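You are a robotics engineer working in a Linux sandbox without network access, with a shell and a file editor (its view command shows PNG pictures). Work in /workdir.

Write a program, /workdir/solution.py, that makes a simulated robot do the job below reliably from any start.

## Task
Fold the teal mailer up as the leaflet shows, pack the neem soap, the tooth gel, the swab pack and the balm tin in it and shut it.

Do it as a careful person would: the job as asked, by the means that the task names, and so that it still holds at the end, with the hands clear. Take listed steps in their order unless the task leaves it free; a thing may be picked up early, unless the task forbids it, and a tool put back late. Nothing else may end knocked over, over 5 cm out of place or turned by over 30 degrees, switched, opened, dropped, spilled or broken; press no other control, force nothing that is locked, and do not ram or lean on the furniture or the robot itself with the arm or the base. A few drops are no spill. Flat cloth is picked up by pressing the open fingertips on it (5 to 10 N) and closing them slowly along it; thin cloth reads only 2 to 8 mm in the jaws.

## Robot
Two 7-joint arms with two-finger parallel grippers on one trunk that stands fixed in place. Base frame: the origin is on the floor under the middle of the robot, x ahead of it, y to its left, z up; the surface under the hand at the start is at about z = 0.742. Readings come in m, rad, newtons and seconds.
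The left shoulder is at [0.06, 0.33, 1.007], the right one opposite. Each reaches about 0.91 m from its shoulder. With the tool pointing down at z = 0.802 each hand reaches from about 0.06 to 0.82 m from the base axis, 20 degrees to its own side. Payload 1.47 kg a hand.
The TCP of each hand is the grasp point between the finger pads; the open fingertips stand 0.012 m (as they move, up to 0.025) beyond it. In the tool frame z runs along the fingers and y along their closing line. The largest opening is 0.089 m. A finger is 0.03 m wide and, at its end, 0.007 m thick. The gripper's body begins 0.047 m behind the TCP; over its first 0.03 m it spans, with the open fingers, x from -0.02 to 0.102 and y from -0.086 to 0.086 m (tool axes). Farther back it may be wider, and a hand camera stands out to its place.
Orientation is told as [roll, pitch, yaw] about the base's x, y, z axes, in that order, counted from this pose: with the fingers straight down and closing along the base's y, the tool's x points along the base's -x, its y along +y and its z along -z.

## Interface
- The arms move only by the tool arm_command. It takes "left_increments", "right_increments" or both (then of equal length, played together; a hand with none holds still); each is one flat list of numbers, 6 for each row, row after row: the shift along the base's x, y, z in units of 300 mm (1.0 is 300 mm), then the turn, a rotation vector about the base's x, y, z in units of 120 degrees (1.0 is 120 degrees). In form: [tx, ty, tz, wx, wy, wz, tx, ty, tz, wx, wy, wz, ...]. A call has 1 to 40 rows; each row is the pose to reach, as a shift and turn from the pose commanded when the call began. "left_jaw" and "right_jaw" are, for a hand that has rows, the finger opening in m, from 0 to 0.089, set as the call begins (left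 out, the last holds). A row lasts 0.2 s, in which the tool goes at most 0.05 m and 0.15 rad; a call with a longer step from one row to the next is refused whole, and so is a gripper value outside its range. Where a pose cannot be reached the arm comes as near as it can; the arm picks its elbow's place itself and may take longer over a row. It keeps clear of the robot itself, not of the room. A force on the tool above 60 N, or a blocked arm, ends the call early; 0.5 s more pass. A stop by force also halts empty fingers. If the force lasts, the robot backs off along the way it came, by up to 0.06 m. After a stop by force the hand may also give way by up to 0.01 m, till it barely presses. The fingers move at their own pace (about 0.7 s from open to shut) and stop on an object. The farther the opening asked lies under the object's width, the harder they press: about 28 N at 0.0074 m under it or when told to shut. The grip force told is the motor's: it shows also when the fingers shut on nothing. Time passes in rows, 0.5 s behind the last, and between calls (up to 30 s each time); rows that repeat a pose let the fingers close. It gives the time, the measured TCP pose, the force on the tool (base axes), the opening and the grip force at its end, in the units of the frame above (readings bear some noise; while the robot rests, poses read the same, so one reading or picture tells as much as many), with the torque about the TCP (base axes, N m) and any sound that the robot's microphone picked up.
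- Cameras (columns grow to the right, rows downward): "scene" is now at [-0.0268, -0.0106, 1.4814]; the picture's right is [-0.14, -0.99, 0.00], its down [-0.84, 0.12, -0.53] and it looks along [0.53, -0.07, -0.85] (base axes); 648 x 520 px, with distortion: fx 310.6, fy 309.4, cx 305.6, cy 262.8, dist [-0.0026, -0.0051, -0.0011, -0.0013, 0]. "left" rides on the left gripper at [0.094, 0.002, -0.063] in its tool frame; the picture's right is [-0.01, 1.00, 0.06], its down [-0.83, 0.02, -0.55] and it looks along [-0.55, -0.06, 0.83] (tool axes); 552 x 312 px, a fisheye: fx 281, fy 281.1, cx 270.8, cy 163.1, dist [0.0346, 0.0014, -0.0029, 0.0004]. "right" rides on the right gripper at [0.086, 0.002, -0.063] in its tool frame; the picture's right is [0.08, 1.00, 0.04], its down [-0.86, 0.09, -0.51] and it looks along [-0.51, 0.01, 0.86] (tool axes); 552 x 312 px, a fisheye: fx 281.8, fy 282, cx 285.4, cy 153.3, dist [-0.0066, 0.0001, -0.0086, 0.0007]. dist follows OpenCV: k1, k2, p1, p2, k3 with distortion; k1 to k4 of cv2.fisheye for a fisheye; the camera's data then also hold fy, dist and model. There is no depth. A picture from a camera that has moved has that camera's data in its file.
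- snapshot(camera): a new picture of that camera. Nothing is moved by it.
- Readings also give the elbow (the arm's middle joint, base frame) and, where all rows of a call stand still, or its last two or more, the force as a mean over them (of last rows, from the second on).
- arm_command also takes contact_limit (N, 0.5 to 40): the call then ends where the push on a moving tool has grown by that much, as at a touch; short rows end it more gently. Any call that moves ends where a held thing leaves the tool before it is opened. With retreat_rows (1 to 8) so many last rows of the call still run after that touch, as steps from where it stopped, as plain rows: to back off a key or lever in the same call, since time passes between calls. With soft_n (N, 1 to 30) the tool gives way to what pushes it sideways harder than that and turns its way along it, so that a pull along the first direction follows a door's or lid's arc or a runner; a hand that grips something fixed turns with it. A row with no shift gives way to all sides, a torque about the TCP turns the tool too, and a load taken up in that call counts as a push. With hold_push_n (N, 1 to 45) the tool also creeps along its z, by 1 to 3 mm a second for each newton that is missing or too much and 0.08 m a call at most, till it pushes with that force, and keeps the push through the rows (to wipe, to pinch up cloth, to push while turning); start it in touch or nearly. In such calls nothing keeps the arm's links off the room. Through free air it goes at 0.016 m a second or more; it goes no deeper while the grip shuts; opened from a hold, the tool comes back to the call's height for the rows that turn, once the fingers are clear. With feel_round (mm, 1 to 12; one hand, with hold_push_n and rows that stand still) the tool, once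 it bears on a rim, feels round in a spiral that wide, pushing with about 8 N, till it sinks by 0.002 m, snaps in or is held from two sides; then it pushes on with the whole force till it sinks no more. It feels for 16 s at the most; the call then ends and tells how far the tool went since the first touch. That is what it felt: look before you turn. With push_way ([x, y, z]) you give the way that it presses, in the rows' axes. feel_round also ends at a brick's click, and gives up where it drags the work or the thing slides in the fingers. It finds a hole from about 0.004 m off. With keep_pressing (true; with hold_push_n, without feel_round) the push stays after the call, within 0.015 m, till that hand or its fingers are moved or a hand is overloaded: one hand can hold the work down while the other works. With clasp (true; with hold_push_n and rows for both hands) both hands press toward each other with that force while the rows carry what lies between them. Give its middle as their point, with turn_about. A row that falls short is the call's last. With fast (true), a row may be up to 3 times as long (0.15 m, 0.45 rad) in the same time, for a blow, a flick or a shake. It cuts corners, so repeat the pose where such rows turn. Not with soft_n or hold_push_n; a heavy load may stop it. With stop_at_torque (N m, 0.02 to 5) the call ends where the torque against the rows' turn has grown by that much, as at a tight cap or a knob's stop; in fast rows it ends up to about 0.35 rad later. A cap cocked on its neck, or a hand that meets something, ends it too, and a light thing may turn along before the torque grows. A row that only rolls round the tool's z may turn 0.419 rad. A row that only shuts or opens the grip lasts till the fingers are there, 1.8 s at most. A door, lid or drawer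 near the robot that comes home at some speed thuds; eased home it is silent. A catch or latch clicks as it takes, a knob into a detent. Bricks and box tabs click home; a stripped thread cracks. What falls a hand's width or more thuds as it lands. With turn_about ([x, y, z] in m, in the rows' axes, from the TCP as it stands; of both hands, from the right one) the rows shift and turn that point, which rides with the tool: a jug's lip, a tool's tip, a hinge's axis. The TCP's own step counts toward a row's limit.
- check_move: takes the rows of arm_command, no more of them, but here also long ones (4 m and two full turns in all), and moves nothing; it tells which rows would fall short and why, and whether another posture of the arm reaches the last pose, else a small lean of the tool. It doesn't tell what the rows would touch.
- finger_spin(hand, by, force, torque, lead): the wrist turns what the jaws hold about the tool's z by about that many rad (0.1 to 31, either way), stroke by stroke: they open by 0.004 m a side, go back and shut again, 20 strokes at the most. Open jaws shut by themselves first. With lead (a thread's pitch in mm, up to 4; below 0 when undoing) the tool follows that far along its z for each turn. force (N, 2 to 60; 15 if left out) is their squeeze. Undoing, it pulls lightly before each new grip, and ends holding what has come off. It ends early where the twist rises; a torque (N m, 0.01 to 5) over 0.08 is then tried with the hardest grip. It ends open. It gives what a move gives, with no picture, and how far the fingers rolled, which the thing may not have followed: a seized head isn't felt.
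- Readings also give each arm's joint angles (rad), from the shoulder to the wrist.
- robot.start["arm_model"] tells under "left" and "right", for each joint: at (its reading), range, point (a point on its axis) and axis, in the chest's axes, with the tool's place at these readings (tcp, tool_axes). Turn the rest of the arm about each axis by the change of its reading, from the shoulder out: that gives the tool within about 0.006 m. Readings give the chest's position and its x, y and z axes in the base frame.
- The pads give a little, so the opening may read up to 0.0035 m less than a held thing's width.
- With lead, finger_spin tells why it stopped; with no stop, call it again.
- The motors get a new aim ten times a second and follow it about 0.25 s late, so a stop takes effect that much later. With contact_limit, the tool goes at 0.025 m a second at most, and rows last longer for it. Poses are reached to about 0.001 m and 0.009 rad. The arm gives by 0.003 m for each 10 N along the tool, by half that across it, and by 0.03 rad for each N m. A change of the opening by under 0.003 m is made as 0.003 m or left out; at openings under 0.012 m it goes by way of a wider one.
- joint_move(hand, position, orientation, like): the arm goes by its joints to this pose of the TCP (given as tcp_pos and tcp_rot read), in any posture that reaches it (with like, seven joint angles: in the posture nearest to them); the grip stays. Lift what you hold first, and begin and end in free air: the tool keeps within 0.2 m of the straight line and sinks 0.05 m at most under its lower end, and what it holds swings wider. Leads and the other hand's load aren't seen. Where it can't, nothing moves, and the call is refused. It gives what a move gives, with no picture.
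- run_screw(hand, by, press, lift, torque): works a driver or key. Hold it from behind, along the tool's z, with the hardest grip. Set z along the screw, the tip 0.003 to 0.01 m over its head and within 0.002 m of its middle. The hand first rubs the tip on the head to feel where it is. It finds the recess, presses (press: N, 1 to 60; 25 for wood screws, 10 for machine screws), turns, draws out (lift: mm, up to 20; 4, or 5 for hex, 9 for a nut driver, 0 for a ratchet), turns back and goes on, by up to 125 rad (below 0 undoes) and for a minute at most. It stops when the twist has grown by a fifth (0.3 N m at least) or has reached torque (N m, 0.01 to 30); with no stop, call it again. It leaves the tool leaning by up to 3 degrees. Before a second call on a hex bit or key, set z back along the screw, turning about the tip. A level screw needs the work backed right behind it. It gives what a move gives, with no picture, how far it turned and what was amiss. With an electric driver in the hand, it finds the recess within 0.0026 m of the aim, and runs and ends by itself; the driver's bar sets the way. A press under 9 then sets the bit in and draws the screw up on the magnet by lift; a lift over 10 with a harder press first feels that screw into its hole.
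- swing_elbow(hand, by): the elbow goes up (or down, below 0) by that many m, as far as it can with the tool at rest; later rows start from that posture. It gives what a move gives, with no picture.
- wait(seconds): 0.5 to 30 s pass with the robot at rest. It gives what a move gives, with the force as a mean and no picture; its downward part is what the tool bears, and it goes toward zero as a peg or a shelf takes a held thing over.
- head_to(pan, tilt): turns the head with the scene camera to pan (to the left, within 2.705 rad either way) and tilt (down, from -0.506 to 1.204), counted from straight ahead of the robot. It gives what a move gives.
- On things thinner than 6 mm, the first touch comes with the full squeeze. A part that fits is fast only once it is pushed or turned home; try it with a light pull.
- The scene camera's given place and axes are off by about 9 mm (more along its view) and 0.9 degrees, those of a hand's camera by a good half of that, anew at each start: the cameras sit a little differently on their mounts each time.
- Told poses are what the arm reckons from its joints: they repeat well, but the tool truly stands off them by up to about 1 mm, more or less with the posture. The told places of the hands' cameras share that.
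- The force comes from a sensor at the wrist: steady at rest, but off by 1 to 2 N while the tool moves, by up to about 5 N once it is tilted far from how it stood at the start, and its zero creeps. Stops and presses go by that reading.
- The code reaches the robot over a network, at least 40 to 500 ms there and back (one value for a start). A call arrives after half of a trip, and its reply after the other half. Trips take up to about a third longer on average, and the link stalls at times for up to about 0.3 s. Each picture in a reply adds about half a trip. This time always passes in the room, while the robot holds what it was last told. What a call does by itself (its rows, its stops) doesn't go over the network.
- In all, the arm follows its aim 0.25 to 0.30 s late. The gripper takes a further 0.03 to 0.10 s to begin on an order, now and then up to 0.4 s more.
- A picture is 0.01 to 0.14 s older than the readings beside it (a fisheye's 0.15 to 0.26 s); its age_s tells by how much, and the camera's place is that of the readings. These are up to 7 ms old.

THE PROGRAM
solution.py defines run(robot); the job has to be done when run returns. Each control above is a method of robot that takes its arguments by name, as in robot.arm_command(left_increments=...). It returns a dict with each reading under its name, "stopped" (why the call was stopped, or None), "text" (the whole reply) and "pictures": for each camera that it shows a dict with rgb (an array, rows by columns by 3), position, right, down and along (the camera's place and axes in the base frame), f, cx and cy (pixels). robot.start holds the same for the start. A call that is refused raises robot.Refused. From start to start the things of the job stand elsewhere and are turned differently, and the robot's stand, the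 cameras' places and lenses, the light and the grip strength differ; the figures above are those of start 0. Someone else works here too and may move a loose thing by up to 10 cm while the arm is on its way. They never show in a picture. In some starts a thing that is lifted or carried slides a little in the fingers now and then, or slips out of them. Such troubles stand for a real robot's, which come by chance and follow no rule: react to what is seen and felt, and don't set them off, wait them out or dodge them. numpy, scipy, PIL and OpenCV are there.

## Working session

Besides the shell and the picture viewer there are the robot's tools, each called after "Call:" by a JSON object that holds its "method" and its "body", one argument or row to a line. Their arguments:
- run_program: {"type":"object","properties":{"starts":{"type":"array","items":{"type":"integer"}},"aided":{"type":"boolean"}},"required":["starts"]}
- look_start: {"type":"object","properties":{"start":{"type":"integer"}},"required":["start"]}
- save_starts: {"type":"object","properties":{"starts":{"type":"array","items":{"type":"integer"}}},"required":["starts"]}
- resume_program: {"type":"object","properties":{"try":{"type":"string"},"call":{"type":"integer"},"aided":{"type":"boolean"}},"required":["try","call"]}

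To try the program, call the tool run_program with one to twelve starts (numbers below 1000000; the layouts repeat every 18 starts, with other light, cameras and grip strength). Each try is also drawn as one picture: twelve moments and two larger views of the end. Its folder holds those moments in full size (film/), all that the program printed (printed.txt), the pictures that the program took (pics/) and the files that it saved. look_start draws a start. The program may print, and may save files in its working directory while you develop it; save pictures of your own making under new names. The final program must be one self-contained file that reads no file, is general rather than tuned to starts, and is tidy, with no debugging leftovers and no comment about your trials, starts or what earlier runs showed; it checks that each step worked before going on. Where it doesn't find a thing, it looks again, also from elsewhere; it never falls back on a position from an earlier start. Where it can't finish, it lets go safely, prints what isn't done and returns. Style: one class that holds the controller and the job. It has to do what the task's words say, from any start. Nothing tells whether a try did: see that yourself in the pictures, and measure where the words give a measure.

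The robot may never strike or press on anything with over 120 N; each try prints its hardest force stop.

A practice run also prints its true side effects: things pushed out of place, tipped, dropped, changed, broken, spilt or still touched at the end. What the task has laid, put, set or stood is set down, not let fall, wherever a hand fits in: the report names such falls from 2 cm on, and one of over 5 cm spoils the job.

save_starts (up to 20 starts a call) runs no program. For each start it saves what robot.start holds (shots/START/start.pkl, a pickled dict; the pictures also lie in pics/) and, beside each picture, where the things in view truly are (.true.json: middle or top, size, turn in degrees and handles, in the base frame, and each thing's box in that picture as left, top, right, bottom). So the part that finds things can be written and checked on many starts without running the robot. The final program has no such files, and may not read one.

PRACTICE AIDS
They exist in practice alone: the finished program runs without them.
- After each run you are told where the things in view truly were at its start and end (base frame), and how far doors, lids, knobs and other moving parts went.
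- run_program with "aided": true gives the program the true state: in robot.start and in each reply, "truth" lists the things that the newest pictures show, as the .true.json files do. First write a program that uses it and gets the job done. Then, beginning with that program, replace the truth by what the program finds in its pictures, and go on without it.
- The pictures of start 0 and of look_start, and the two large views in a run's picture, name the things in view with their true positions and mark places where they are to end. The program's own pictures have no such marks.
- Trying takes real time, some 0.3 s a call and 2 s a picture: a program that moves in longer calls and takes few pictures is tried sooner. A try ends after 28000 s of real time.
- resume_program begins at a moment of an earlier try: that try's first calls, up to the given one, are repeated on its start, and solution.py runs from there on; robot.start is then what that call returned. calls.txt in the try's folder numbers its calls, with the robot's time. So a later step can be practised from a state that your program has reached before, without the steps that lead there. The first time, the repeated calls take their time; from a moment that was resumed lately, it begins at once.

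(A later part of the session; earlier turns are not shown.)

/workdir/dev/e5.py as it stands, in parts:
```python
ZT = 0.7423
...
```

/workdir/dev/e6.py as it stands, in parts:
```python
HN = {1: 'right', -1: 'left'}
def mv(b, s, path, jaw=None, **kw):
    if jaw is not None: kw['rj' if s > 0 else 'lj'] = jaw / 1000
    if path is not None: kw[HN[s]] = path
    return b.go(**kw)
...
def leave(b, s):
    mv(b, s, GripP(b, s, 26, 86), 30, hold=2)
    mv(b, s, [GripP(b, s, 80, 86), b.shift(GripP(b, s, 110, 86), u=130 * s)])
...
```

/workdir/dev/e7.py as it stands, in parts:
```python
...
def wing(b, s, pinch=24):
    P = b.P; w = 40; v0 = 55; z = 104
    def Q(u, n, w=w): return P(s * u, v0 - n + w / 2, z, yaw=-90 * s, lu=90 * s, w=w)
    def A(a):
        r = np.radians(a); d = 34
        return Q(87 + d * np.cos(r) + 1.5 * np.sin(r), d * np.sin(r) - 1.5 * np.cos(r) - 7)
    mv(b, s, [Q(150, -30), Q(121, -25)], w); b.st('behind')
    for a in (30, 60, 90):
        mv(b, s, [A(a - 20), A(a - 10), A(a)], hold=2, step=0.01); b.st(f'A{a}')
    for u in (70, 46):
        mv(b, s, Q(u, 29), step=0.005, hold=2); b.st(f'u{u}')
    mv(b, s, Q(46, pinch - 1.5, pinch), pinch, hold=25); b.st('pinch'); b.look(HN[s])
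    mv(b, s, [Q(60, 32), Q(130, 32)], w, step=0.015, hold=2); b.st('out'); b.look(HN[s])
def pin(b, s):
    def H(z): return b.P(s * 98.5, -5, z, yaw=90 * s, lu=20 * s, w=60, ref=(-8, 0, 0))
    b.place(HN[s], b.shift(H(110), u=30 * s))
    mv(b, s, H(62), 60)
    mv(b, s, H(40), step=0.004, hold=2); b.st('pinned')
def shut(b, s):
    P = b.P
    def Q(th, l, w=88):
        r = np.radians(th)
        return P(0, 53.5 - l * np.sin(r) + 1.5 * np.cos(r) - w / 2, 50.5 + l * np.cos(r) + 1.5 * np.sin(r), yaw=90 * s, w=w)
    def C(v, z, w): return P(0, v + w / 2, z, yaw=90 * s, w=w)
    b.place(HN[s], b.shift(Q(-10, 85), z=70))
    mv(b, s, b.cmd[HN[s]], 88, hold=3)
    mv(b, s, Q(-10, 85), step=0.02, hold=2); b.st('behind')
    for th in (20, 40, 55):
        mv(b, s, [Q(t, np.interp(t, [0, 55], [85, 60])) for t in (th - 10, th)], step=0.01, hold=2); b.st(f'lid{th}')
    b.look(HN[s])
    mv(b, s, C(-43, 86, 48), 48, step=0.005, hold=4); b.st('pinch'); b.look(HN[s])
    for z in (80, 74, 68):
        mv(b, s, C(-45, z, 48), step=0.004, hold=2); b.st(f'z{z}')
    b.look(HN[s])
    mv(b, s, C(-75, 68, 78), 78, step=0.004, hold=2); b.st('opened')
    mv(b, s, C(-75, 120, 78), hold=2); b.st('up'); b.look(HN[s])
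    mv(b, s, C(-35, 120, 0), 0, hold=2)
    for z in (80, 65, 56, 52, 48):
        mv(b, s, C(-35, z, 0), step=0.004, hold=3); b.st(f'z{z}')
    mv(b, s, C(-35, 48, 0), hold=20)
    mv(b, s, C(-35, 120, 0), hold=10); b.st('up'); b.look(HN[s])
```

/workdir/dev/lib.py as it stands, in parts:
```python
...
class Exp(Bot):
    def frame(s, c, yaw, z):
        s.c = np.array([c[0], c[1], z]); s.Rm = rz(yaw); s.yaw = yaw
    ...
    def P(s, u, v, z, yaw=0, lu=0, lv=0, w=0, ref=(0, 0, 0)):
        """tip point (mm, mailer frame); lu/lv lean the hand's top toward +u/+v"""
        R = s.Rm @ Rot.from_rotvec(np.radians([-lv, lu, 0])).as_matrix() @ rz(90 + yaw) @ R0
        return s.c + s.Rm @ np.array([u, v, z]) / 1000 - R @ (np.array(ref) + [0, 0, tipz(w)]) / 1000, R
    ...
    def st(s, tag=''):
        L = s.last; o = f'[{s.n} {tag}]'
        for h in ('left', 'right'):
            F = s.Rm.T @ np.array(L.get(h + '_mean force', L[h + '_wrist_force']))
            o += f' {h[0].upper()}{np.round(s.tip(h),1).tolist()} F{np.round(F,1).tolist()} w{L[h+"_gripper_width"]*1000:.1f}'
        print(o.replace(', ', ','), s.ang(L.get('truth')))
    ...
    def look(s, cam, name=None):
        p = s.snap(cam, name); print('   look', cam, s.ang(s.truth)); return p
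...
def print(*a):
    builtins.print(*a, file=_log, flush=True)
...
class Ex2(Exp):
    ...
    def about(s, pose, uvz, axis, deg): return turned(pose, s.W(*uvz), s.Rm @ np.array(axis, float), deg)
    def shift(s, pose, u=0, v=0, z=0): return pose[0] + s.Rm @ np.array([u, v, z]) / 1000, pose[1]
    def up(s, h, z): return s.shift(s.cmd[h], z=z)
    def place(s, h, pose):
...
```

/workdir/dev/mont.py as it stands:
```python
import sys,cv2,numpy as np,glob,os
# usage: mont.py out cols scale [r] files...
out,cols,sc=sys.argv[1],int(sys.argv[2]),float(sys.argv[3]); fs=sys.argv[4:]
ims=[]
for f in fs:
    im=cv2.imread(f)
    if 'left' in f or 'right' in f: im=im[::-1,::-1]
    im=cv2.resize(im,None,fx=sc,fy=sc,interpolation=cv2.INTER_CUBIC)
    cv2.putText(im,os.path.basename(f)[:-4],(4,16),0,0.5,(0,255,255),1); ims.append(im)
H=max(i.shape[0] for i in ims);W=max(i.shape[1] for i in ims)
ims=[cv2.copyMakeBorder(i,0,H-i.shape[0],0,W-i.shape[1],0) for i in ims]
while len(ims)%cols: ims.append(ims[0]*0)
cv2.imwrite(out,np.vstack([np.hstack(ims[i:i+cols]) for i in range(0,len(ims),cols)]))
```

```bash
cd /workdir/dev; cat > lg.sh <<'E'
#!/bin/bash
d=$(ls -d /workdir/runs/*/ | tail -1); echo $d; sed -E -e 's/ [A-Za-z]*=-?1\b//g' -e 's/ [LR](fe|be|iw|ow|wt)=(8[6-9]|9[0-3])//g' $d/log.txt | cut -c1-200
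E
./lg.sh; python3 mont.py ../tmp/m.png 3 0.8 ../runs/031_start0/pics/*{left,right}.png
```

```text
/workdir/runs/031_start0/
[160 a] L[-29.1,-53.5,25.4] F[-0.0,-0.2,4.7] w2.9 R[269.1,43.3,265.1] F[0.2,-1.1,1.7] w40.0 M[1, 0, 4] y0 t3 BW=89 FW=89
[161 b] L[-29.3,-53.6,25.3] F[-0.1,-0.5,5.5] w2.9 R[250.5,0.3,251.0] F[0.5,-0.4,0.6] w40.0 M[1, 0, 4] y0 t3 BW=89 FW=89
[162 c] L[-30.9,-54.5,24.1] F[-0.1,0.1,0.3] w30.1 R[250.8,0.3,250.2] F[0.1,-0.6,0.5] w40.0 M[1, -2, 2] y0 t0 BW=89 FW=89
[163 d] L[-30.9,-59.1,77.1] F[-0.2,0.3,0.1] w30.1 R[250.8,0.4,250.2] F[0.1,-0.6,0.6] w40.0 M[1, -2, 2] y0 t0 BW=89 FW=89 TUCK=57
[164 e] L[-160.8,-61.0,108.0] F[0.2,0.3,0.1] w30.1 R[250.4,0.2,250.2] F[0.2,-0.5,0.5] w40.0 M[1, -2, 2] y0 t0 BW=89 FW=89 Rwg=89 TUCK=57
[169 grip] L[-160.3,-60.9,107.8] F[-0.2,0.3,0.1] w30.1 R[29.8,-53.1,25.7] F[1.1,-2.0,5.2] w3.2 M[1, 0, 4] y0 t3 BW=89 FW=89 Rwg=89
[171 behind] L[-121.3,100.1,103.6] F[-0.4,0.0,-0.2] w40.0 R[29.8,-53.1,25.7] F[0.5,-1.4,4.1] w3.2 M[1, 0, 4] y0 t3 BW=89 FW=89 Rwg=89
[172 A30] L[-118.0,66.5,103.8] F[-2.4,1.7,0.4] w40.0 R[29.8,-53.3,25.6] F[1.3,-2.4,5.1] w2.9 M[1, 0, 6] y0 t4 FW=90 Lwg=10 Rwg=89
[173 A60] L[-107.7,52.6,103.6] F[-5.4,0.4,0.4] w41.2 R[31.6,-51.6,26.0] F[2.9,-0.7,4.9] w3.2 M[4, 3, 6] y-1 t4 FW=90 Lwg=28 Rwg=89
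[174 A90] L[-89.5,48.0,103.6] F[-3.0,0.4,-0.1] w40.3 R[32.1,-52.1,25.8] F[4.0,-1.2,5.4] w3.2 M[4, 2, 5] y-1 t3 FW=89 Lwg=74
[175 u70] L[-70.5,45.6,103.8] F[-2.2,0.2,-0.2] w40.0 R[32.0,-52.2,25.8] F[3.9,-1.2,5.3] w3.2 M[4, 2, 5] y-1 t3 FW=90 Lwg=118
[176 u46] L[-45.9,45.7,104.2] F[-0.6,-0.9,-0.0] w40.0 R[31.4,-52.0,25.7] F[2.9,-0.4,4.8] w3.2 M[3, 2, 4] y-1 t2 FW=89 LID=-3 Lwg=135
[177 pinch] L[-45.9,45.0,103.7] F[-0.3,-0.2,0.4] w21.2 R[30.0,-52.5,25.5] F[0.5,0.2,4.2] w3.2 M[1, 1, 4] y0 t2 FW=88 LID=-2 Lwg=153
   look left M[1, 1, 4] y0 t2 FW=88 LID=-2 Lwg=153 TUCK=57
[179 out] L[-129.7,43.1,103.8] F[-0.1,0.1,0.1] w39.2 R[29.1,-53.1,25.4] F[-1.0,-0.2,3.7] w2.9 M[0, 1, 4] y0 t3 BW=89 FW=89 Lwg=72
   look left M[0, 1, 4] y0 t3 BW=89 FW=89 Lwg=72 Rwg=89
[183 pinned] L[-107.4,-0.7,47.0] F[-4.7,-2.5,19.9] w61.6 R[29.4,-53.1,25.4] F[-1.0,0.6,4.4] w3.2 M[0, 0, 2] y0 t0 BW=89 FW=87 Lwg=72 Rwg=89
[188 behind] L[-107.3,-0.9,46.7] F[-4.9,-0.5,16.0] w62.8 R[0.2,26.0,133.7] F[0.0,-0.3,-0.1] w88.0 M[0, 0, 2] y0 t0 BW=89 FW=89 Lwg=72 Rwg=89 TUCK=45
[189 lid20] L[-107.4,-0.9,46.6] F[-5.0,-0.4,15.8] w62.8 R[-0.1,-14.7,123.1] F[0.0,2.2,1.9] w88.4 M[0, 0, 2] y0 t0 BW=92 FW=89 LID=16 Lwg=72 Rwg=89 TUCK=45
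[190 lid40] L[-107.2,-0.9,46.3] F[-4.9,-0.3,15.3] w62.8 R[-0.6,-28.5,107.4] F[0.9,5.2,6.4] w88.7 M[1, 0, 2] y0 t0 BW=92 FW=89 LID=30 Lwg=71 Lwt=94 Rwg=89 TUCK=45
STOPPED stopped in row 5 (left hand): the held thing left the tool; the comman
[192 lid55] L[-105.0,-5.6,42.0] F[0.1,0.1,2.0] w61.2 R[-0.1,-37.2,88.1] F[1.2,1.0,2.3] w88.4 M[5, -30, 2] y-13 t0 BW=92 FW=89 LID=27 Lwg=72 Lwt=94 Rwg=89 TUCK=54
   look right M[5, -31, 2] y-13 t0 BW=92 FW=89 LID=27 Lwg=72 Lwt=94 Rwg=89 TUCK=55
[194 pinch] L[-105.8,-5.8,41.1] F[-0.8,0.4,3.0] w61.2 R[-0.5,-18.3,86.2] F[2.4,-0.8,1.9] w47.5 M[1, -50, 3] y-8 t1 BW=90 FW=89 LID=3 Lwg=72 Lwt=94 Rwg=89 TUCK=105
   look right M[1, -50, 3] y-8 t1 BW=90 FW=89 LID=3 Lwg=72 Lwt=94 Rwg=89 TUCK=105
[196 z80] L[-105.1,-5.8,41.3] F[0.1,0.7,3.0] w60.8 R[-0.0,-18.9,83.3] F[4.3,-0.8,6.4] w48.1 M[1, -50, 2] y-7 t0 BW=90 FW=89 LID=3 Lwg=72 Lwt=94 Rwg=89 TUCK=105
[197 z74] L[-105.2,-5.9,41.3] F[0.1,0.9,2.8] w60.8 R[-0.3,-17.9,82.8] F[7.4,-3.3,16.1] w47.5 M[0, -50, 2] y-7 t0 BW=89 FW=89 LID=4 Lwg=72 Lwt=94 Rwg=89 TUCK=106
[198 z68] L[-105.1,-5.8,41.6] F[0.3,1.2,2.9] w61.2 R[-0.4,-14.9,82.4] F[11.1,-3.3,24.9] w47.5 M[0, -50, 5] y-7 t3 BW=88 FW=89 LID=9 Lwg=72 Lwt=94 Rwg=89 TUCK=106
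   look right M[0, -50, 5] y-7 t3 BW=88 FW=89 LID=9 Lwg=72 Lwt=94 Rwg=89 TUCK=106
[200 opened] L[-107.0,-6.1,40.2] F[-3.1,0.9,1.6] w61.2 R[-2.9,-30.5,82.5] F[6.2,-2.7,23.0] w78.5 M[0, -48, 14] y-7 t14 BW=87 FW=89 LID=36 Lwg=72 Lwt=95 Rwg=89 TUCK=74
[201 up] L[-105.2,-6.2,39.9] F[-0.3,0.2,0.2] w59.6 R[-0.5,-35.6,119.9] F[0.3,-0.5,0.6] w77.6 M[8, -47, 2] y-7 t0 BW=90 FW=90 LID=16 Lwg=72 Rwg=89 TUCK=62
   look right M[8, -47, 2] y-7 t0 BW=90 FW=90 LID=16 Lwg=72 Rwg=89 TUCK=62
[204 z80] L[-105.3,-6.2,39.9] F[-0.1,0.2,0.2] w59.6 R[-0.9,-31.5,84.8] F[0.6,2.2,5.8] w38.9 M[11, -99, 20] y0 t20 BW=90 FW=90 LID=12 Lwg=72 Rwg=89 TUCK=108
[205 z65] L[-105.3,-6.2,39.9] F[-0.1,0.2,0.2] w59.6 R[-2.0,-29.6,73.1] F[1.7,3.5,11.2] w38.3 M[10, -98, 31] y0 t34 BW=90 FW=90 LID=28 Lwg=72 Rwg=89 TUCK=114
[206 z56] L[-105.2,-6.2,39.9] F[-0.1,0.2,0.2] w59.6 R[-2.4,-26.3,70.2] F[3.5,5.4,19.7] w38.3 M[10, -96, 34] y0 t39 BW=89 FW=90 LID=33 Lwg=71 Lwt=94 Rwg=89 TUCK=115
[207 z52] L[-105.2,-6.3,39.9] F[-0.1,0.2,0.2] w59.6 R[-2.6,-24.4,69.1] F[5.1,5.7,25.3] w38.0 M[10, -95, 35] y0 t40 BW=89 FW=90 LID=35 Lwg=69 Lwt=95 Rwg=89 TUCK=115
[208 z48] L[-105.2,-6.3,40.0] F[-0.1,0.2,0.2] w59.6 R[-2.5,-23.7,68.2] F[5.6,6.1,29.8] w38.0 M[10, -95, 35] y0 t40 BW=88 FW=90 LID=35 Lwg=69 Lwt=95 Rwg=89 TUCK=115
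[210 up] L[-105.2,-6.2,39.9] F[-0.1,0.2,0.0] w59.6 R[0.3,-34.4,120.1] F[0.1,-0.4,-0.2] w38.3 M[13, -99, 62] y0 t20 BW=89 FW=90 LID=14 Lwg=72 Lwt=95 Rwg=89 TUCK=115
   look right M[13, -99, 62] y0 t20 BW=89 FW=90 LID=14 Lwg=72 Lwt=95 Rwg=89 TUCK=115
   look scene M[13, -99, 62] y0 t20 BW=89 FW=90 LID=14 Liw=85 Lwg=72 Lwt=95 Rwg=89 TUCK=115
```

View /workdir/tmp/m.png

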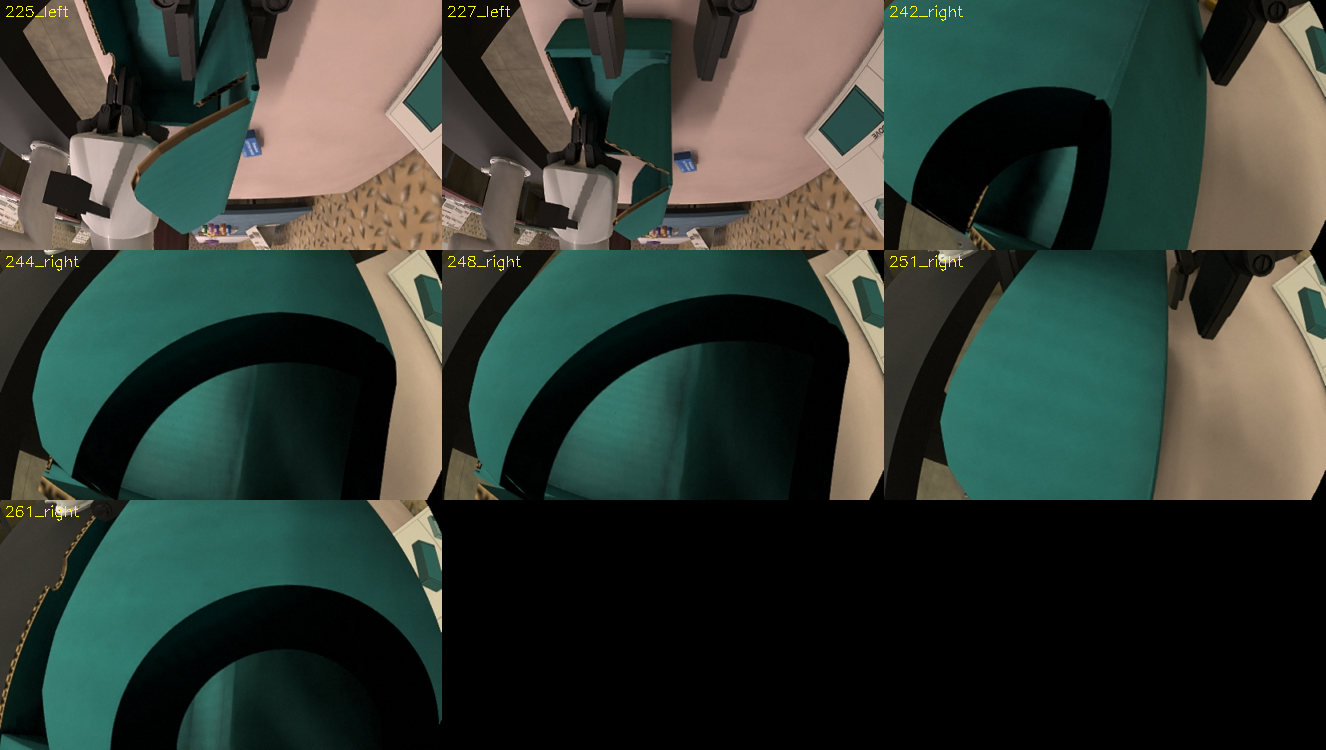

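```bash
cd /workdir/dev; cat > r.py <<'E'
def run(robot):
    b = Ex2(robot); P = b.P; s = -1
    b.frame([0.431, 0.001], -90, ZT); b.n = 177
    w = 40; v0 = 55; z = 104
    def Q(u, n, w=w): return P(s * u, v0 - n + w / 2, z, yaw=-90 * s, lu=90 * s, w=w)
    def out():
        mv(b, s, Q(46, 58, 62), 62, step=0.005, hold=2); b.st('opened')
    out()
    for hold, pw in ((2, 23), (25, 23), (39, 23)):
        mv(b, s, [Q(115, 58, 62)], step=0.02); b.st('out')
        mv(b, s, [Q(115, 30)], w, hold=2)
        mv(b, s, [Q(46, 29)], step=0.008)
        mv(b, s, Q(46, pw - 1.5, pw), pw, hold=hold); b.st('pinch')
        out()
    mv(b, s, [Q(135, 58, 62)], step=0.02); b.st('out')
    b.last = robot.wait(seconds=20); b.n += 1; b.st('waited')
E
./mk.sh lib.py kin.py arm.py e5.py e6.py e7.py r.py
```

```text
(no output)
```

Call:
{"method": "resume_program", "body": {
  "try": "031_start0",
  "call": 177,
  "aided": true
}}

```text
start 0: the program ran to its end; ended at 500 s after 18 calls; force stops 0; side effects: parcel front is still touched; picture: runs/032_start0/film.png
truly, at the start (base frame, m): teal mailer middle [0.463, 0.013, 0.744], turned -100.0 degrees; neem soap middle [0.455, -0.401, 0.753], turned 117.0 degrees; teal mailer inside top [0.467, 0.012, 0.745], turned -100.0 degrees; tooth gel middle [0.404, 0.303, 0.753], turned -53.0 degrees; swab pack middle [0.54, -0.229, 0.751], turned -70.0 degrees; balm tin middle [0.566, 0.267, 0.752], turned 33.0 degrees; teal mailer right wall top middle [0.438, -0.136, 0.744], turned to 0.0 degrees (shut 90.0, open 0.0); teal mailer right inner wall middle [0.434, -0.163, 0.744], turned to 0.0 degrees (shut 90.0, open 0.0); teal mailer right outer wall middle [0.443, -0.109, 0.744], turned to 0.0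 degrees (shut 90.0, open 0.0); teal mailer right back ear middle [0.518, -0.116, 0.744], turned to 0.0 degrees (shut 90.0, open 0.0); teal mailer right front ear middle [0.369, -0.091, 0.744], turned to -0.0 degrees (shut 90.0, open 0.0); teal mailer left front ear middle [0.408, 0.141, 0.744], turned to -0.0 degrees (shut 90.0, open 0.0); teal mailer left inner wall middle [0.493, 0.188, 0.744], turned to 0.0 degrees (shut 90.0, open 0.0); teal mailer left wall top middle [0.488, 0.161, 0.744], turned to 0.0 degrees (shut 90.0, open 0.0); teal mailer left outer wall middle [0.483, 0.134, 0.744], turned to 0.0 degrees (shut 90.0, open 0.0); teal mailer right lid wing middle [0.597, -0.116, 0.744], turned to 0.0 degrees (shut 90.0, open 0.0)
truly, at the end (base frame, m): teal mailer middle [0.431, 0.0, 0.747], turned -90.0 degrees; neem soap middle [0.455, -0.401, 0.753], turned 117.0 degrees; teal mailer inside top [0.435, 0.0, 0.748], turned -90.0 degrees; tooth gel middle [0.404, 0.303, 0.753], turned -53.0 degrees; swab pack middle [0.54, -0.229, 0.751], turned -70.0 degrees; balm tin middle [0.566, 0.267, 0.752], turned 33.0 degrees; teal mailer front wall middle [0.377, 0.0, 0.768], turned to 89.0 degrees (shut 90.0, open 0.0); teal mailer right front ear middle [0.4, -0.095, 0.769], turned to 89.4 degrees (shut 90.0, open 0.0); teal mailer left lid wing middle [0.463, 0.088, 0.85], turned to 88.9 degrees (shut 90.0, open 0.0); teal mailer right inner wall middle [0.43, -0.091, 0.771], turned to 86.8 degrees (shut 90.0, open 0.0); teal mailer right wall top middle [0.429, -0.095, 0.795], turned to 92.4 degrees (shut 90.0, open 0.0); teal mailer right outer wall middle [0.43, -0.098, 0.771], turned to 89.4 degrees (shut 90.0, open 0.0); teal mailer left wall top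 middle [0.428, 0.096, 0.796], turned to 87.6 degrees (shut 90.0, open 0.0); teal mailer left outer wall middle [0.43, 0.099, 0.771], turned to 89.4 degrees (shut 90.0, open 0.0); teal mailer left inner wall middle [0.43, 0.092, 0.772], turned to 91.6 degrees (shut 90.0, open 0.0); teal mailer left front ear middle [0.399, 0.095, 0.769], turned to 89.4 degrees (shut 90.0, open 0.0)
truly, parts that move: teal mailer right wall top turns from 90 (shut) to 0 (open) degrees: 0 at the start, 0 to 92.4 on the way, 92.4 at the end; teal mailer right inner wall turns from 90 (shut) to 0 (open) degrees: 0 at the start, 0 to 86.8 on the way, 86.8 at the end; teal mailer right outer wall turns from 90 (shut) to 0 (open) degrees: 0 at the start, 0 to 89.4 on the way, 89.4 at the end; teal mailer right back ear turns from 90 (shut) to 0 (open) degrees: 0 at the start, 0 to 0 on the way, 0 at the end; teal mailer right front ear turns from 90 (shut) to 0 (open) degrees: -0 at the start, -0 to 89.4 on the way, 89.4 at the end; teal mailer left front ear turns from 90 (shut) to 0 (open) degrees: -0 at the start, -0 to 89.4 on the way, 89.4 at the end; teal mailer left inner wall turns from 90 (shut) to 0 (open) degrees: 0 at the start, 0 to 91.6 on the way, 91.6 at the end; teal mailer left wall top turns from 90 (shut) to 0 (open) degrees: 0 at the start, 0 to 87.6 on the way, 87.6 at the end
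```

```bash
cd /workdir/dev; ./lg.sh
```

```text
/workdir/runs/032_start0/
[178 opened] L[-45.8,28.0,104.5] F[-0.1,0.3,0.0] w61.6 R[29.8,-53.0,25.6] F[0.6,-0.5,4.6] w2.9 M[1, 1, 4] y0 t3 FW=89 Lwg=89
[179 out] L[-115.3,28.2,104.4] F[-0.1,0.4,0.0] w61.6 R[29.8,-53.2,25.6] F[0.5,-0.6,4.9] w2.9 M[1, 1, 4] y0 t3 FW=89 Lwg=89
[182 pinch] L[-45.9,44.4,104.2] F[0.8,-0.7,0.0] w23.2 R[29.4,-53.0,25.6] F[-0.2,0.1,4.4] w3.2 M[0, 1, 4] y0 t2 FW=88 LID=-2 Lwg=149
[183 opened] L[-46.6,27.7,104.1] F[-0.0,0.2,0.0] w62.5 R[29.4,-53.3,25.5] F[-0.0,-0.5,4.6] w2.9 M[0, 1, 4] y0 t3 FW=89 Lwg=89
[184 out] L[-115.4,27.8,104.0] F[0.3,0.1,0.2] w62.5 R[29.4,-53.3,25.4] F[0.9,-1.0,5.4] w2.9 M[0, 0, 4] y0 t3 FW=89 Lwg=89
[187 pinch] L[-46.1,44.5,104.3] F[0.6,-1.0,0.1] w22.9 R[29.4,-52.9,25.4] F[-0.4,0.0,4.8] w3.2 M[0, 1, 4] y0 t2 FW=88 LID=-2 Lwg=150
[188 opened] L[-46.4,27.7,104.3] F[-0.2,0.4,-0.0] w61.6 R[29.4,-53.3,25.3] F[-0.2,-0.6,4.7] w2.9 M[0, 0, 4] y0 t3 FW=89 Lwg=89
[189 out] L[-115.1,28.0,104.8] F[0.2,0.4,0.0] w61.6 R[29.4,-53.3,25.3] F[-0.0,-1.2,5.5] w2.9 M[0, 0, 4] y0 t3 FW=89 Lwg=89
[192 pinch] L[-46.8,44.5,104.8] F[0.4,-0.8,0.1] w23.2 R[29.4,-53.0,25.2] F[-0.4,-0.1,4.7] w3.2 M[1, 1, 4] y0 t2 FW=88 LID=-2 Lwg=149
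[193 opened] L[-46.6,27.5,104.9] F[-0.2,0.3,-0.1] w62.5 R[29.5,-53.3,25.2] F[-0.2,-0.6,4.7] w2.9 M[0, 0, 4] y0 t3 FW=89 Lwg=89
[194 out] L[-135.4,27.9,104.7] F[0.1,0.3,-0.2] w62.5 R[29.5,-53.4,25.2] F[0.3,-0.9,5.2] w2.9 M[0, 0, 4] y0 t3 FW=89 Lwg=89
[195 waited] L[-135.1,27.8,104.6] F[0.0,0.2,-0.1] w62.5 R[29.6,-53.5,25.1] F[-0.1,-0.9,4.9] w2.9 M[1, 0, 5] y0 t3 FW=89 Lwg=89
```

```bash
cd /workdir/dev
python3 - <<'E'
s=open('e7.py').read()
s=s.replace("mv(b, s, [Q(60, 32), Q(130, 32)], w, step=0.015, hold=2); b.st('out'); b.look(HN[s])","mv(b, s, Q(46, 58, 62), 62, step=0.005, hold=2); mv(b, s, Q(135, 58, 62), step=0.02); b.st('out')")
s=s.replace("b.place(HN[s], b.shift(Q(-10, 85), z=70))","mv(b, s, b.shift(b.cmd[HN[s]], u=60, z=130)); b.place(HN[s], b.shift(Q(-10, 85), z=100, u=200)); mv(b, s, b.shift(Q(-10, 85), z=70))")
s=s.replace("mv(b, s, H(40), step","mv(b, s, H(35), step")
s=s.replace("""b.st(f'lid{th}')
""","""b.st(f'lid{th}')
        if abs(b.last[HN[s] + '_wrist_force'][2]) > 6: return
""")
open('e7.py','w').write(s)
E
cat > r.py <<'E'
def run(robot):
    b = Ex2(robot); P = b.P; s = -1
    b.frame([0.431, 0.001], -90, ZT); b.n = 195
    mv(b, -1, b.shift(b.cmd['left'], u=-50, z=40))
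    pin(b, -1); leave(b, 1); shut(b, 1); b.look('scene')
E
./mk.sh lib.py kin.py arm.py e5.py e6.py e7.py r.py
```

```text
(no output)
```

Call:
{"method": "resume_program", "body": {
  "try": "032_start0",
  "call": 195,
  "aided": true
}}

```text
start 0: the program ran to its end; ended at 571 s after 34 calls; force stops 0; side effects: parcel left side is still touched; picture: runs/033_start0/film.png
truly, at the start (base frame, m): teal mailer middle [0.463, 0.013, 0.744], turned -100.0 degrees; neem soap middle [0.455, -0.401, 0.753], turned 117.0 degrees; teal mailer inside top [0.467, 0.012, 0.745], turned -100.0 degrees; tooth gel middle [0.404, 0.303, 0.753], turned -53.0 degrees; swab pack middle [0.54, -0.229, 0.751], turned -70.0 degrees; balm tin middle [0.566, 0.267, 0.752], turned 33.0 degrees; teal mailer right wall top middle [0.438, -0.136, 0.744], turned to 0.0 degrees (shut 90.0, open 0.0); teal mailer right inner wall middle [0.434, -0.163, 0.744], turned to 0.0 degrees (shut 90.0, open 0.0); teal mailer right outer wall middle [0.443, -0.109, 0.744], turned to 0.0 degrees (shut 90.0, open 0.0); teal mailer right back ear middle [0.518, -0.116, 0.744], turned to 0.0 degrees (shut 90.0, open 0.0); teal mailer right front ear middle [0.369, -0.091, 0.744], turned to -0.0 degrees (shut 90.0, open 0.0); teal mailer left front ear middle [0.408, 0.141, 0.744], turned to -0.0 degrees (shut 90.0, open 0.0); teal mailer left inner wall middle [0.493, 0.188, 0.744], turned to 0.0 degrees (shut 90.0, open 0.0); teal mailer left wall top middle [0.488, 0.161, 0.744], turned to 0.0 degrees (shut 90.0, open 0.0); teal mailer left outer wall middle [0.483, 0.134, 0.744], turned to 0.0 degrees (shut 90.0, open 0.0); teal mailer right lid wing middle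 [0.597, -0.116, 0.744], turned to 0.0 degrees (shut 90.0, open 0.0)
truly, at the end (base frame, m): teal mailer middle [0.431, -0.002, 0.744], turned -90.0 degrees; neem soap middle [0.455, -0.401, 0.753], turned 117.0 degrees; tooth gel middle [0.404, 0.303, 0.753], turned -53.0 degrees; swab pack middle [0.54, -0.229, 0.751], turned -70.0 degrees; balm tin middle [0.566, 0.267, 0.752], turned 33.0 degrees; teal mailer left wall top middle [0.431, 0.093, 0.793], turned to 87.5 degrees (shut 90.0, open 0.0); teal mailer left lid wing middle [0.43, 0.085, 0.81], turned to 88.9 degrees (shut 90.0, open 0.0); teal mailer left outer wall middle [0.431, 0.097, 0.769], turned to 89.4 degrees (shut 90.0, open 0.0); teal mailer left inner wall middle [0.431, 0.089, 0.769], turned to 91.6 degrees (shut 90.0, open 0.0); teal mailer tuck flap middle [0.38, -0.002, 0.85], turned to 45.0 degrees (shut 90.0, open 0.0); teal mailer left back ear middle [0.46, 0.093, 0.767], turned to 89.5 degrees (shut 90.0, open 0.0); teal mailer lid middle [0.442, -0.002, 0.823], turned to 52.5 degrees (shut 90.0, open 0.0); teal mailer front wall middle [0.379, -0.002, 0.768], turned to 90.7 degrees (shut 90.0, open 0.0); teal mailer right lid wing middle [0.43, -0.089, 0.81], turned to 88.8 degrees (shut 90.0, open 0.0); teal mailer back wall middle [0.483, -0.002, 0.769], turned to 90.9 degrees (shut 90.0, open 0.0); teal mailer right wall top middle [0.431, -0.097, 0.793], turned to 92.3 degrees (shut 90.0, open 0.0)
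truly, parts that move: teal mailer right wall top turns from 90 (shut) to 0 (open) degrees: 0 at the start, 0 to 92.4 on the way, 92.3 at the end; teal mailer right inner wall turns from 90 (shut) to 0 (open) degrees: 0 at the start, 0 to 86.8 on the way, 86.8 at the end; teal mailer right outer wall turns from 90 (shut) to 0 (open) degrees: 0 at the start, 0 to 89.4 on the way, 89.4 at the end; teal mailer right back ear turns from 90 (shut) to 0 (open) degrees: 0 at the start, 0 to 89.4 on the way, 89.4 at the end; teal mailer right front ear turns from 90 (shut) to 0 (open) degrees: -0 at the start, -0 to 89.4 on the way, 89.4 at the end; teal mailer left front ear turns from 90 (shut) to 0 (open) degrees: -0 at the start, -0 to 90.3 on the way, 90 at the end; teal mailer left inner wall turns from 90 (shut) to 0 (open) degrees: 0 at the start, 0 to 91.6 on the way, 91.6 at the end; teal mailer left wall top turns from 90 (shut) to 0 (open) degrees: 0 at the start, 0 to 87.6 on the way, 87.5 at the end
```

```bash
cd /workdir/dev; ./lg.sh; python3 mont.py ../tmp/m.png 3 0.9 ../runs/033_start0/pics/*{right,scene}.png
```

```text
/workdir/runs/033_start0/
[199 pinned] L[-107.9,0.9,45.1] F[-6.5,-3.7,25.8] w63.5 R[29.7,-53.5,25.1] F[-0.4,0.6,4.8] w3.2 M[1, 0, 2] y0 t0 FW=87 Lwg=89
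[206 behind] L[-107.3,-1.6,38.2] F[-4.0,0.2,10.5] w62.8 R[-0.1,25.7,133.7] F[0.2,-0.3,-0.0] w87.7 M[1, 0, 2] y0 t0 BW=89 Lwg=89 Rwg=89 TUCK=57
[207 lid20] L[-107.0,-1.6,38.5] F[-3.3,0.6,10.3] w62.8 R[0.2,-14.3,123.1] F[0.6,2.4,1.9] w88.4 M[1, 0, 2] y0 t0 FW=89 LID=15 Lwg=89 Rwg=89 TUCK=57
[208 lid40] L[-107.0,-1.7,38.5] F[-3.2,0.6,10.2] w62.8 R[-0.7,-31.8,104.6] F[0.3,1.9,3.3] w88.4 M[1, 0, 2] y0 t0 FW=89 LID=34 Lwg=89 Rwg=89 TUCK=57
[209 lid55] L[-107.0,-1.7,38.5] F[-3.2,0.6,10.2] w62.8 R[-0.7,-39.0,88.1] F[0.1,1.1,3.6] w88.4 M[1, -1, 2] y0 t0 FW=89 LID=49 Lwg=89 Rwg=89 TUCK=57
   look right M[1, -1, 2] y0 t0 FW=89 LID=49 Lwg=89 Rwg=89 TUCK=57
[211 pinch] L[-106.4,-1.7,38.0] F[-1.5,1.4,8.4] w62.8 R[-0.4,-22.4,86.0] F[0.2,-4.6,3.2] w46.8 M[2, 0, 2] y0 t0 BW=90 FW=89 LID=58 Lwg=89 Rwg=89 TUCK=88
   look right M[2, 0, 2] y0 t0 BW=90 FW=89 LID=58 Lwg=89 Rwg=89 TUCK=88
[213 z80] L[-106.4,-1.7,38.0] F[-1.4,1.4,8.4] w62.8 R[-0.3,-23.5,80.3] F[1.4,-4.6,4.2] w47.2 M[2, 0, 2] y0 t0 BW=90 FW=89 LID=62 Lwg=89 Rwg=89 TUCK=90
[214 z74] L[-106.4,-1.7,38.0] F[-1.5,1.5,8.5] w62.5 R[-0.9,-23.5,74.9] F[-0.0,-4.4,5.3] w47.2 M[3, 1, 2] y1 t0 BW=90 FW=89 LID=66 Lwg=89 Rwg=89 TUCK=89
[215 z68] L[-106.3,-1.7,38.0] F[-1.6,1.7,8.2] w62.5 R[-1.0,-24.6,69.6] F[0.9,-6.0,5.7] w47.2 M[3, 1, 2] y1 t0 BW=90 FW=90 LID=72 Lwg=89 Rwg=89 TUCK=86
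   look right M[3, 1, 2] y1 t0 BW=90 FW=90 LID=72 Lwg=89 Rwg=89 TUCK=85
[217 opened] L[-106.4,-1.6,37.9] F[-1.5,1.5,8.4] w62.8 R[0.1,-35.2,68.6] F[0.1,1.4,2.5] w78.8 M[3, 1, 2] y1 t0 BW=92 FW=90 LID=69 Lwg=89 Rwg=89 TUCK=57
[218 up] L[-106.2,-1.8,37.8] F[-1.3,1.4,8.2] w62.8 R[0.4,-36.2,120.3] F[0.5,-0.8,0.2] w78.5 M[3, 0, 2] y0 t0 BW=91 FW=90 LID=39 Lwg=89 Rwg=89 TUCK=57
   look right M[3, 0, 2] y0 t0 BW=91 FW=90 LID=39 Lwg=89 Rwg=89 TUCK=57
[221 z80] L[-106.1,-1.8,37.8] F[-1.2,1.3,8.1] w62.5 R[0.3,-34.8,79.9] F[0.1,-0.3,2.0] w0.0 M[3, 0, 2] y0 t0 BW=91 FW=90 LID=71 Lwg=89 Rwg=89 TUCK=57
[222 z65] L[-106.1,-1.8,37.8] F[-1.2,1.3,8.1] w62.5 R[-0.2,-34.8,65.4] F[-0.0,-0.7,2.1] w0.0 M[3, 0, 2] y0 t0 BW=92 FW=90 LID=80 Lwg=89 Rwg=89 TUCK=57
[223 z56] L[-106.1,-1.9,37.8] F[-1.2,1.3,8.1] w62.5 R[0.1,-34.8,57.4] F[0.5,-1.2,4.4] w0.0 M[3, 0, 2] y0 t0 BW=92 FW=90 LID=85 Lwg=89 Rwg=89 TUCK=52
[224 z52] L[-106.1,-1.9,37.8] F[-1.3,1.4,8.0] w62.5 R[-0.0,-34.4,56.3] F[1.4,-2.1,8.8] w0.0 M[3, 0, 2] y0 t0 BW=92 FW=90 LID=86 Lwg=89 Rwg=89 TUCK=46
[225 z48] L[-106.1,-1.9,37.8] F[-1.3,1.5,7.9] w62.5 R[-0.8,-33.9,55.3] F[2.7,-3.0,14.7] w0.0 M[3, 0, 2] y0 t0 BW=92 FW=90 LID=86 Lwg=89 Rwg=89 TUCK=38
[227 up] L[-106.1,-1.9,37.8] F[-1.4,1.2,8.1] w62.5 R[0.2,-35.3,119.5] F[0.2,-0.6,0.4] w0.0 M[3, 0, 2] y0 t0 BW=91 FW=91 LID=52 Lwg=89 Rwg=89 TUCK=45
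   look right M[3, 0, 2] y0 t0 BW=91 FW=91 LID=52 Lwg=89 Rwg=89 TUCK=45
   look scene M[3, 0, 2] y0 t0 BW=91 FW=91 LID=52 Lwg=89 Rwg=89 TUCK=45
```

View /workdir/tmp/m.png

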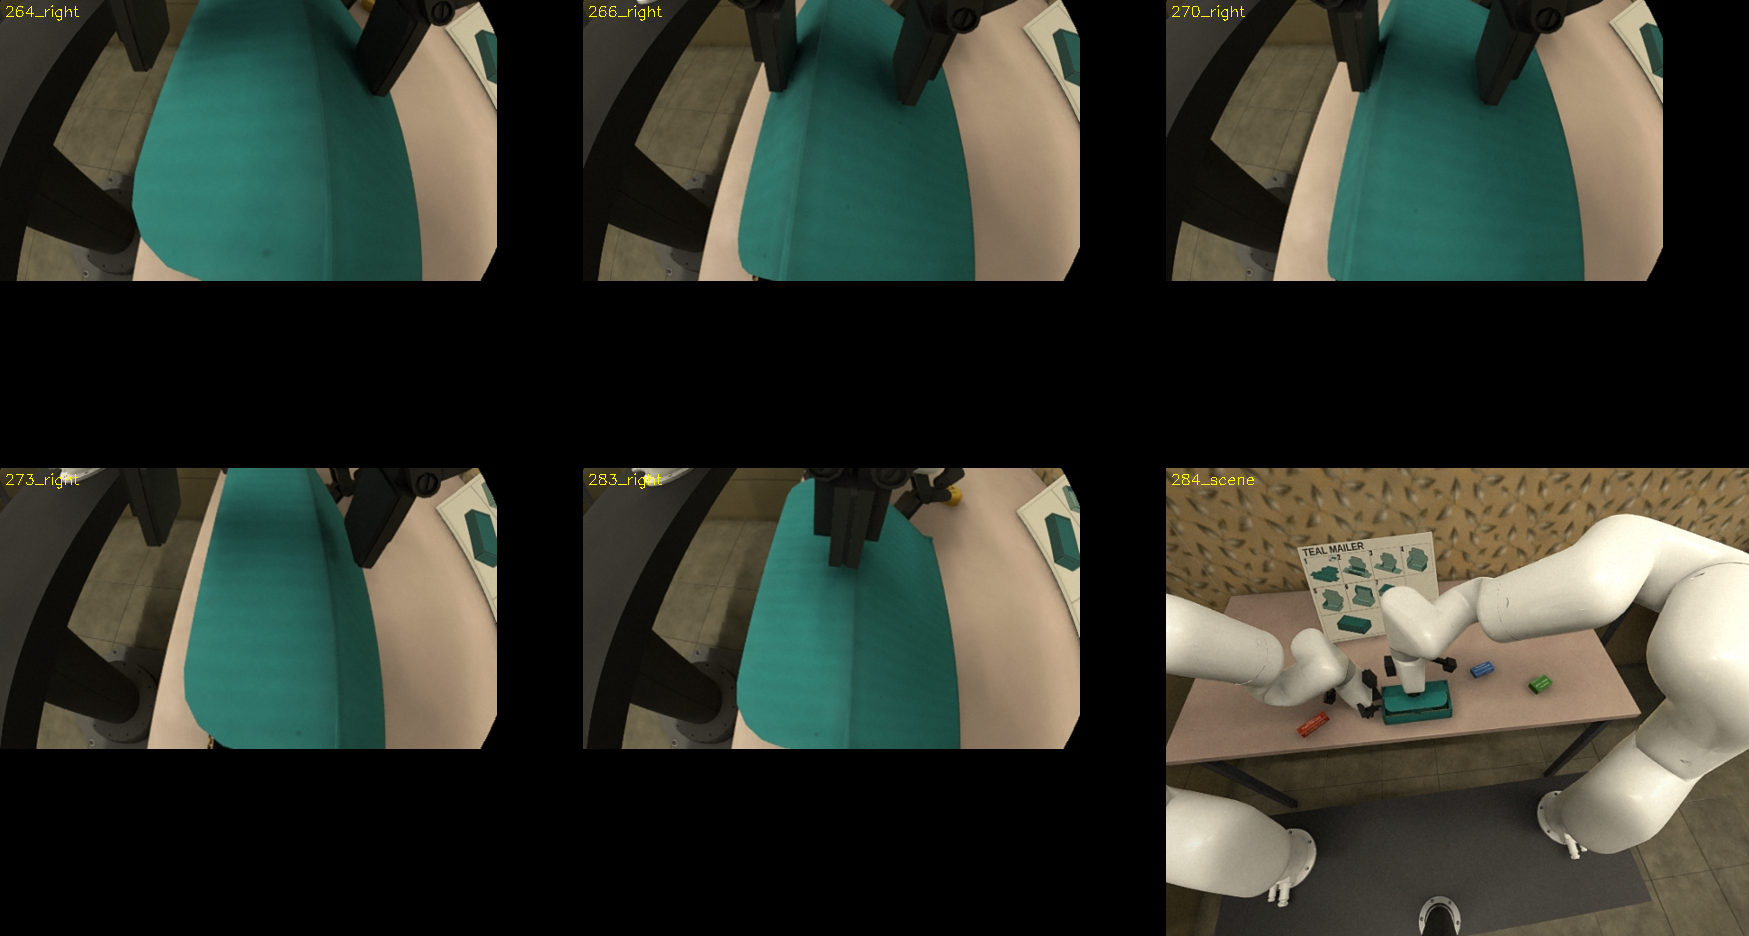

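```bash
cd /workdir/dev; cat > r.py <<'E'
def run(robot):
    b = Ex2(robot); P = b.P; s = 1
    b.frame([0.431, 0.001], -90, ZT); b.n = 209
    b.cmd['right'] = P(0, 53.5 - 60 * np.sin(np.radians(55)) + 1.5 * np.cos(np.radians(55)) - 44, 50.5 + 60 * np.cos(np.radians(55)) + 1.5 * np.sin(np.radians(55)), yaw=90, w=88)
    def V(th, w, a=45, c=28, ph=114):
        r = np.radians(ph)
        rear = np.array([1.5, 102 - a]); fr = np.array([-c * np.sin(r) + 1.5 * np.cos(r), 102 + c * np.cos(r) + 1.5 * np.sin(r)])
        d = (fr - rear) / np.linalg.norm(fr - rear); w = w or np.linalg.norm(fr - rear); m = rear + d * w / 2
        return b.about(P(0, 52.4 + m[0], 50.5 + m[1], yaw=90 * s, lv=np.degrees(np.arcsin(d[1])), w=w), (0, 52.4, 50.5), (1, 0, 0), th), w
    mv(b, s, V(57, 88)[0], hold=2); b.st('ready')
    w = V(57, 0)[1]; print(w)
    mv(b, s, V(57, 0)[0], w - 1, step=0.007, hold=4); b.st('pinch')
    for th in (62, 66, 70, 73):
        mv(b, s, V(th, 0)[0], step=0.004, hold=2); b.st(f'th{th}')
    b.look('right')
    mv(b, s, V(73, 70)[0], 70, step=0.005, hold=3); b.st('opened')
    mv(b, s, b.up('right', 50), step=0.01, hold=3); b.st('up'); b.look('right')
    def C(v, z, w): return P(0, v + w / 2, z, yaw=90 * s, w=w)
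    mv(b, s, C(-35, 120, 0), 0, hold=2)
    for z in (80, 65, 56, 52, 48, 42):
        mv(b, s, C(-35, z, 0), step=0.004, hold=3); b.st(f'z{z}')
    mv(b, s, C(-35, 42, 0), hold=20)
    mv(b, s, C(-35, 120, 0), hold=10); b.st('up'); b.look(HN[s])
    b.last = robot.wait(seconds=10); b.n += 1; b.st('waited')
E
./mk.sh lib.py kin.py arm.py e5.py e6.py e7.py r.py
```

```text
(no output)
```

Call:
{"method": "resume_program", "body": {
  "try": "033_start0",
  "call": 209,
  "aided": true
}}

```text
start 0: the program ran to its end; ended at 588 s after 22 calls; force stops 0; side effects: parcel flap is still touched; picture: runs/034_start0/film.png
truly, at the start (base frame, m): teal mailer middle [0.463, 0.013, 0.744], turned -100.0 degrees; neem soap middle [0.455, -0.401, 0.753], turned 117.0 degrees; teal mailer inside top [0.467, 0.012, 0.745], turned -100.0 degrees; tooth gel middle [0.404, 0.303, 0.753], turned -53.0 degrees; swab pack middle [0.54, -0.229, 0.751], turned -70.0 degrees; balm tin middle [0.566, 0.267, 0.752], turned 33.0 degrees; teal mailer right wall top middle [0.438, -0.136, 0.744], turned to 0.0 degrees (shut 90.0, open 0.0); teal mailer right inner wall middle [0.434, -0.163, 0.744], turned to 0.0 degrees (shut 90.0, open 0.0); teal mailer right outer wall middle [0.443, -0.109, 0.744], turned to 0.0 degrees (shut 90.0, open 0.0); teal mailer right back ear middle [0.518, -0.116, 0.744], turned to 0.0 degrees (shut 90.0, open 0.0); teal mailer right front ear middle [0.369, -0.091, 0.744], turned to -0.0 degrees (shut 90.0, open 0.0); teal mailer left front ear middle [0.408, 0.141, 0.744], turned to -0.0 degrees (shut 90.0, open 0.0); teal mailer left inner wall middle [0.493, 0.188, 0.744], turned to 0.0 degrees (shut 90.0, open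 0.0); teal mailer left wall top middle [0.488, 0.161, 0.744], turned to 0.0 degrees (shut 90.0, open 0.0); teal mailer left outer wall middle [0.483, 0.134, 0.744], turned to 0.0 degrees (shut 90.0, open 0.0); teal mailer right lid wing middle [0.597, -0.116, 0.744], turned to 0.0 degrees (shut 90.0, open 0.0)
truly, at the end (base frame, m): teal mailer middle [0.421, -0.009, 0.744], turned -90.0 degrees; neem soap middle [0.455, -0.401, 0.753], turned 117.0 degrees; teal mailer inside top [0.425, -0.009, 0.745], turned -90.0 degrees; tooth gel middle [0.404, 0.303, 0.753], turned -53.0 degrees; swab pack middle [0.54, -0.229, 0.751], turned -70.0 degrees; balm tin middle [0.566, 0.267, 0.752], turned 33.0 degrees; teal mailer tuck flap middle [0.396, -0.009, 0.881], turned to -48.5 degrees (shut 90.0, open 0.0); teal mailer left wall top middle [0.421, 0.087, 0.793], turned to 87.1 degrees (shut 90.0, open 0.0); teal mailer left outer wall middle [0.421, 0.09, 0.769], turned to 89.4 degrees (shut 90.0, open 0.0); teal mailer left lid wing middle [0.422, 0.079, 0.814], turned to 88.8 degrees (shut 90.0, open 0.0); teal mailer left inner wall middle [0.421, 0.083, 0.769], turned to 92.1 degrees (shut 90.0, open 0.0); teal mailer left front ear middle [0.391, 0.087, 0.767], turned to 89.4 degrees (shut 90.0, open 0.0); teal mailer lid middle [0.434, -0.009, 0.827], turned to 48.0 degrees (shut 90.0, open 0.0); teal mailer front wall middle [0.368, -0.009, 0.768], turned to 89.8 degrees (shut 90.0, open 0.0); teal mailer right lid wing middle [0.422, -0.096, 0.814], turned to 88.8 degrees (shut 90.0, open 0.0); teal mailer back wall middle [0.473, -0.009, 0.769], turned to 90.8 degrees (shut 90.0, open 0.0)
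truly, parts that move: teal mailer right wall top turns from 90 (shut) to 0 (open) degrees: 0 at the start, 0 to 92.4 on the way, 92.2 at the end; teal mailer right inner wall turns from 90 (shut) to 0 (open) degrees: 0 at the start, 0 to 86.8 on the way, 86.8 at the end; teal mailer right outer wall turns from 90 (shut) to 0 (open) degrees: 0 at the start, 0 to 89.4 on the way, 89.4 at the end; teal mailer right back ear turns from 90 (shut) to 0 (open) degrees: 0 at the start, 0 to 0 on the way, 0 at the end; teal mailer right front ear turns from 90 (shut) to 0 (open) degrees: -0 at the start, -0 to 89.4 on the way, 89.4 at the end; teal mailer left front ear turns from 90 (shut) to 0 (open) degrees: -0 at the start, -0 to 90.3 on the way, 89.4 at the end; teal mailer left inner wall turns from 90 (shut) to 0 (open) degrees: 0 at the start, 0 to 92.1 on the way, 92.1 at the end; teal mailer left wall top turns from 90 (shut) to 0 (open) degrees: 0 at the start, 0 to 87.6 on the way, 87.1 at the end
```

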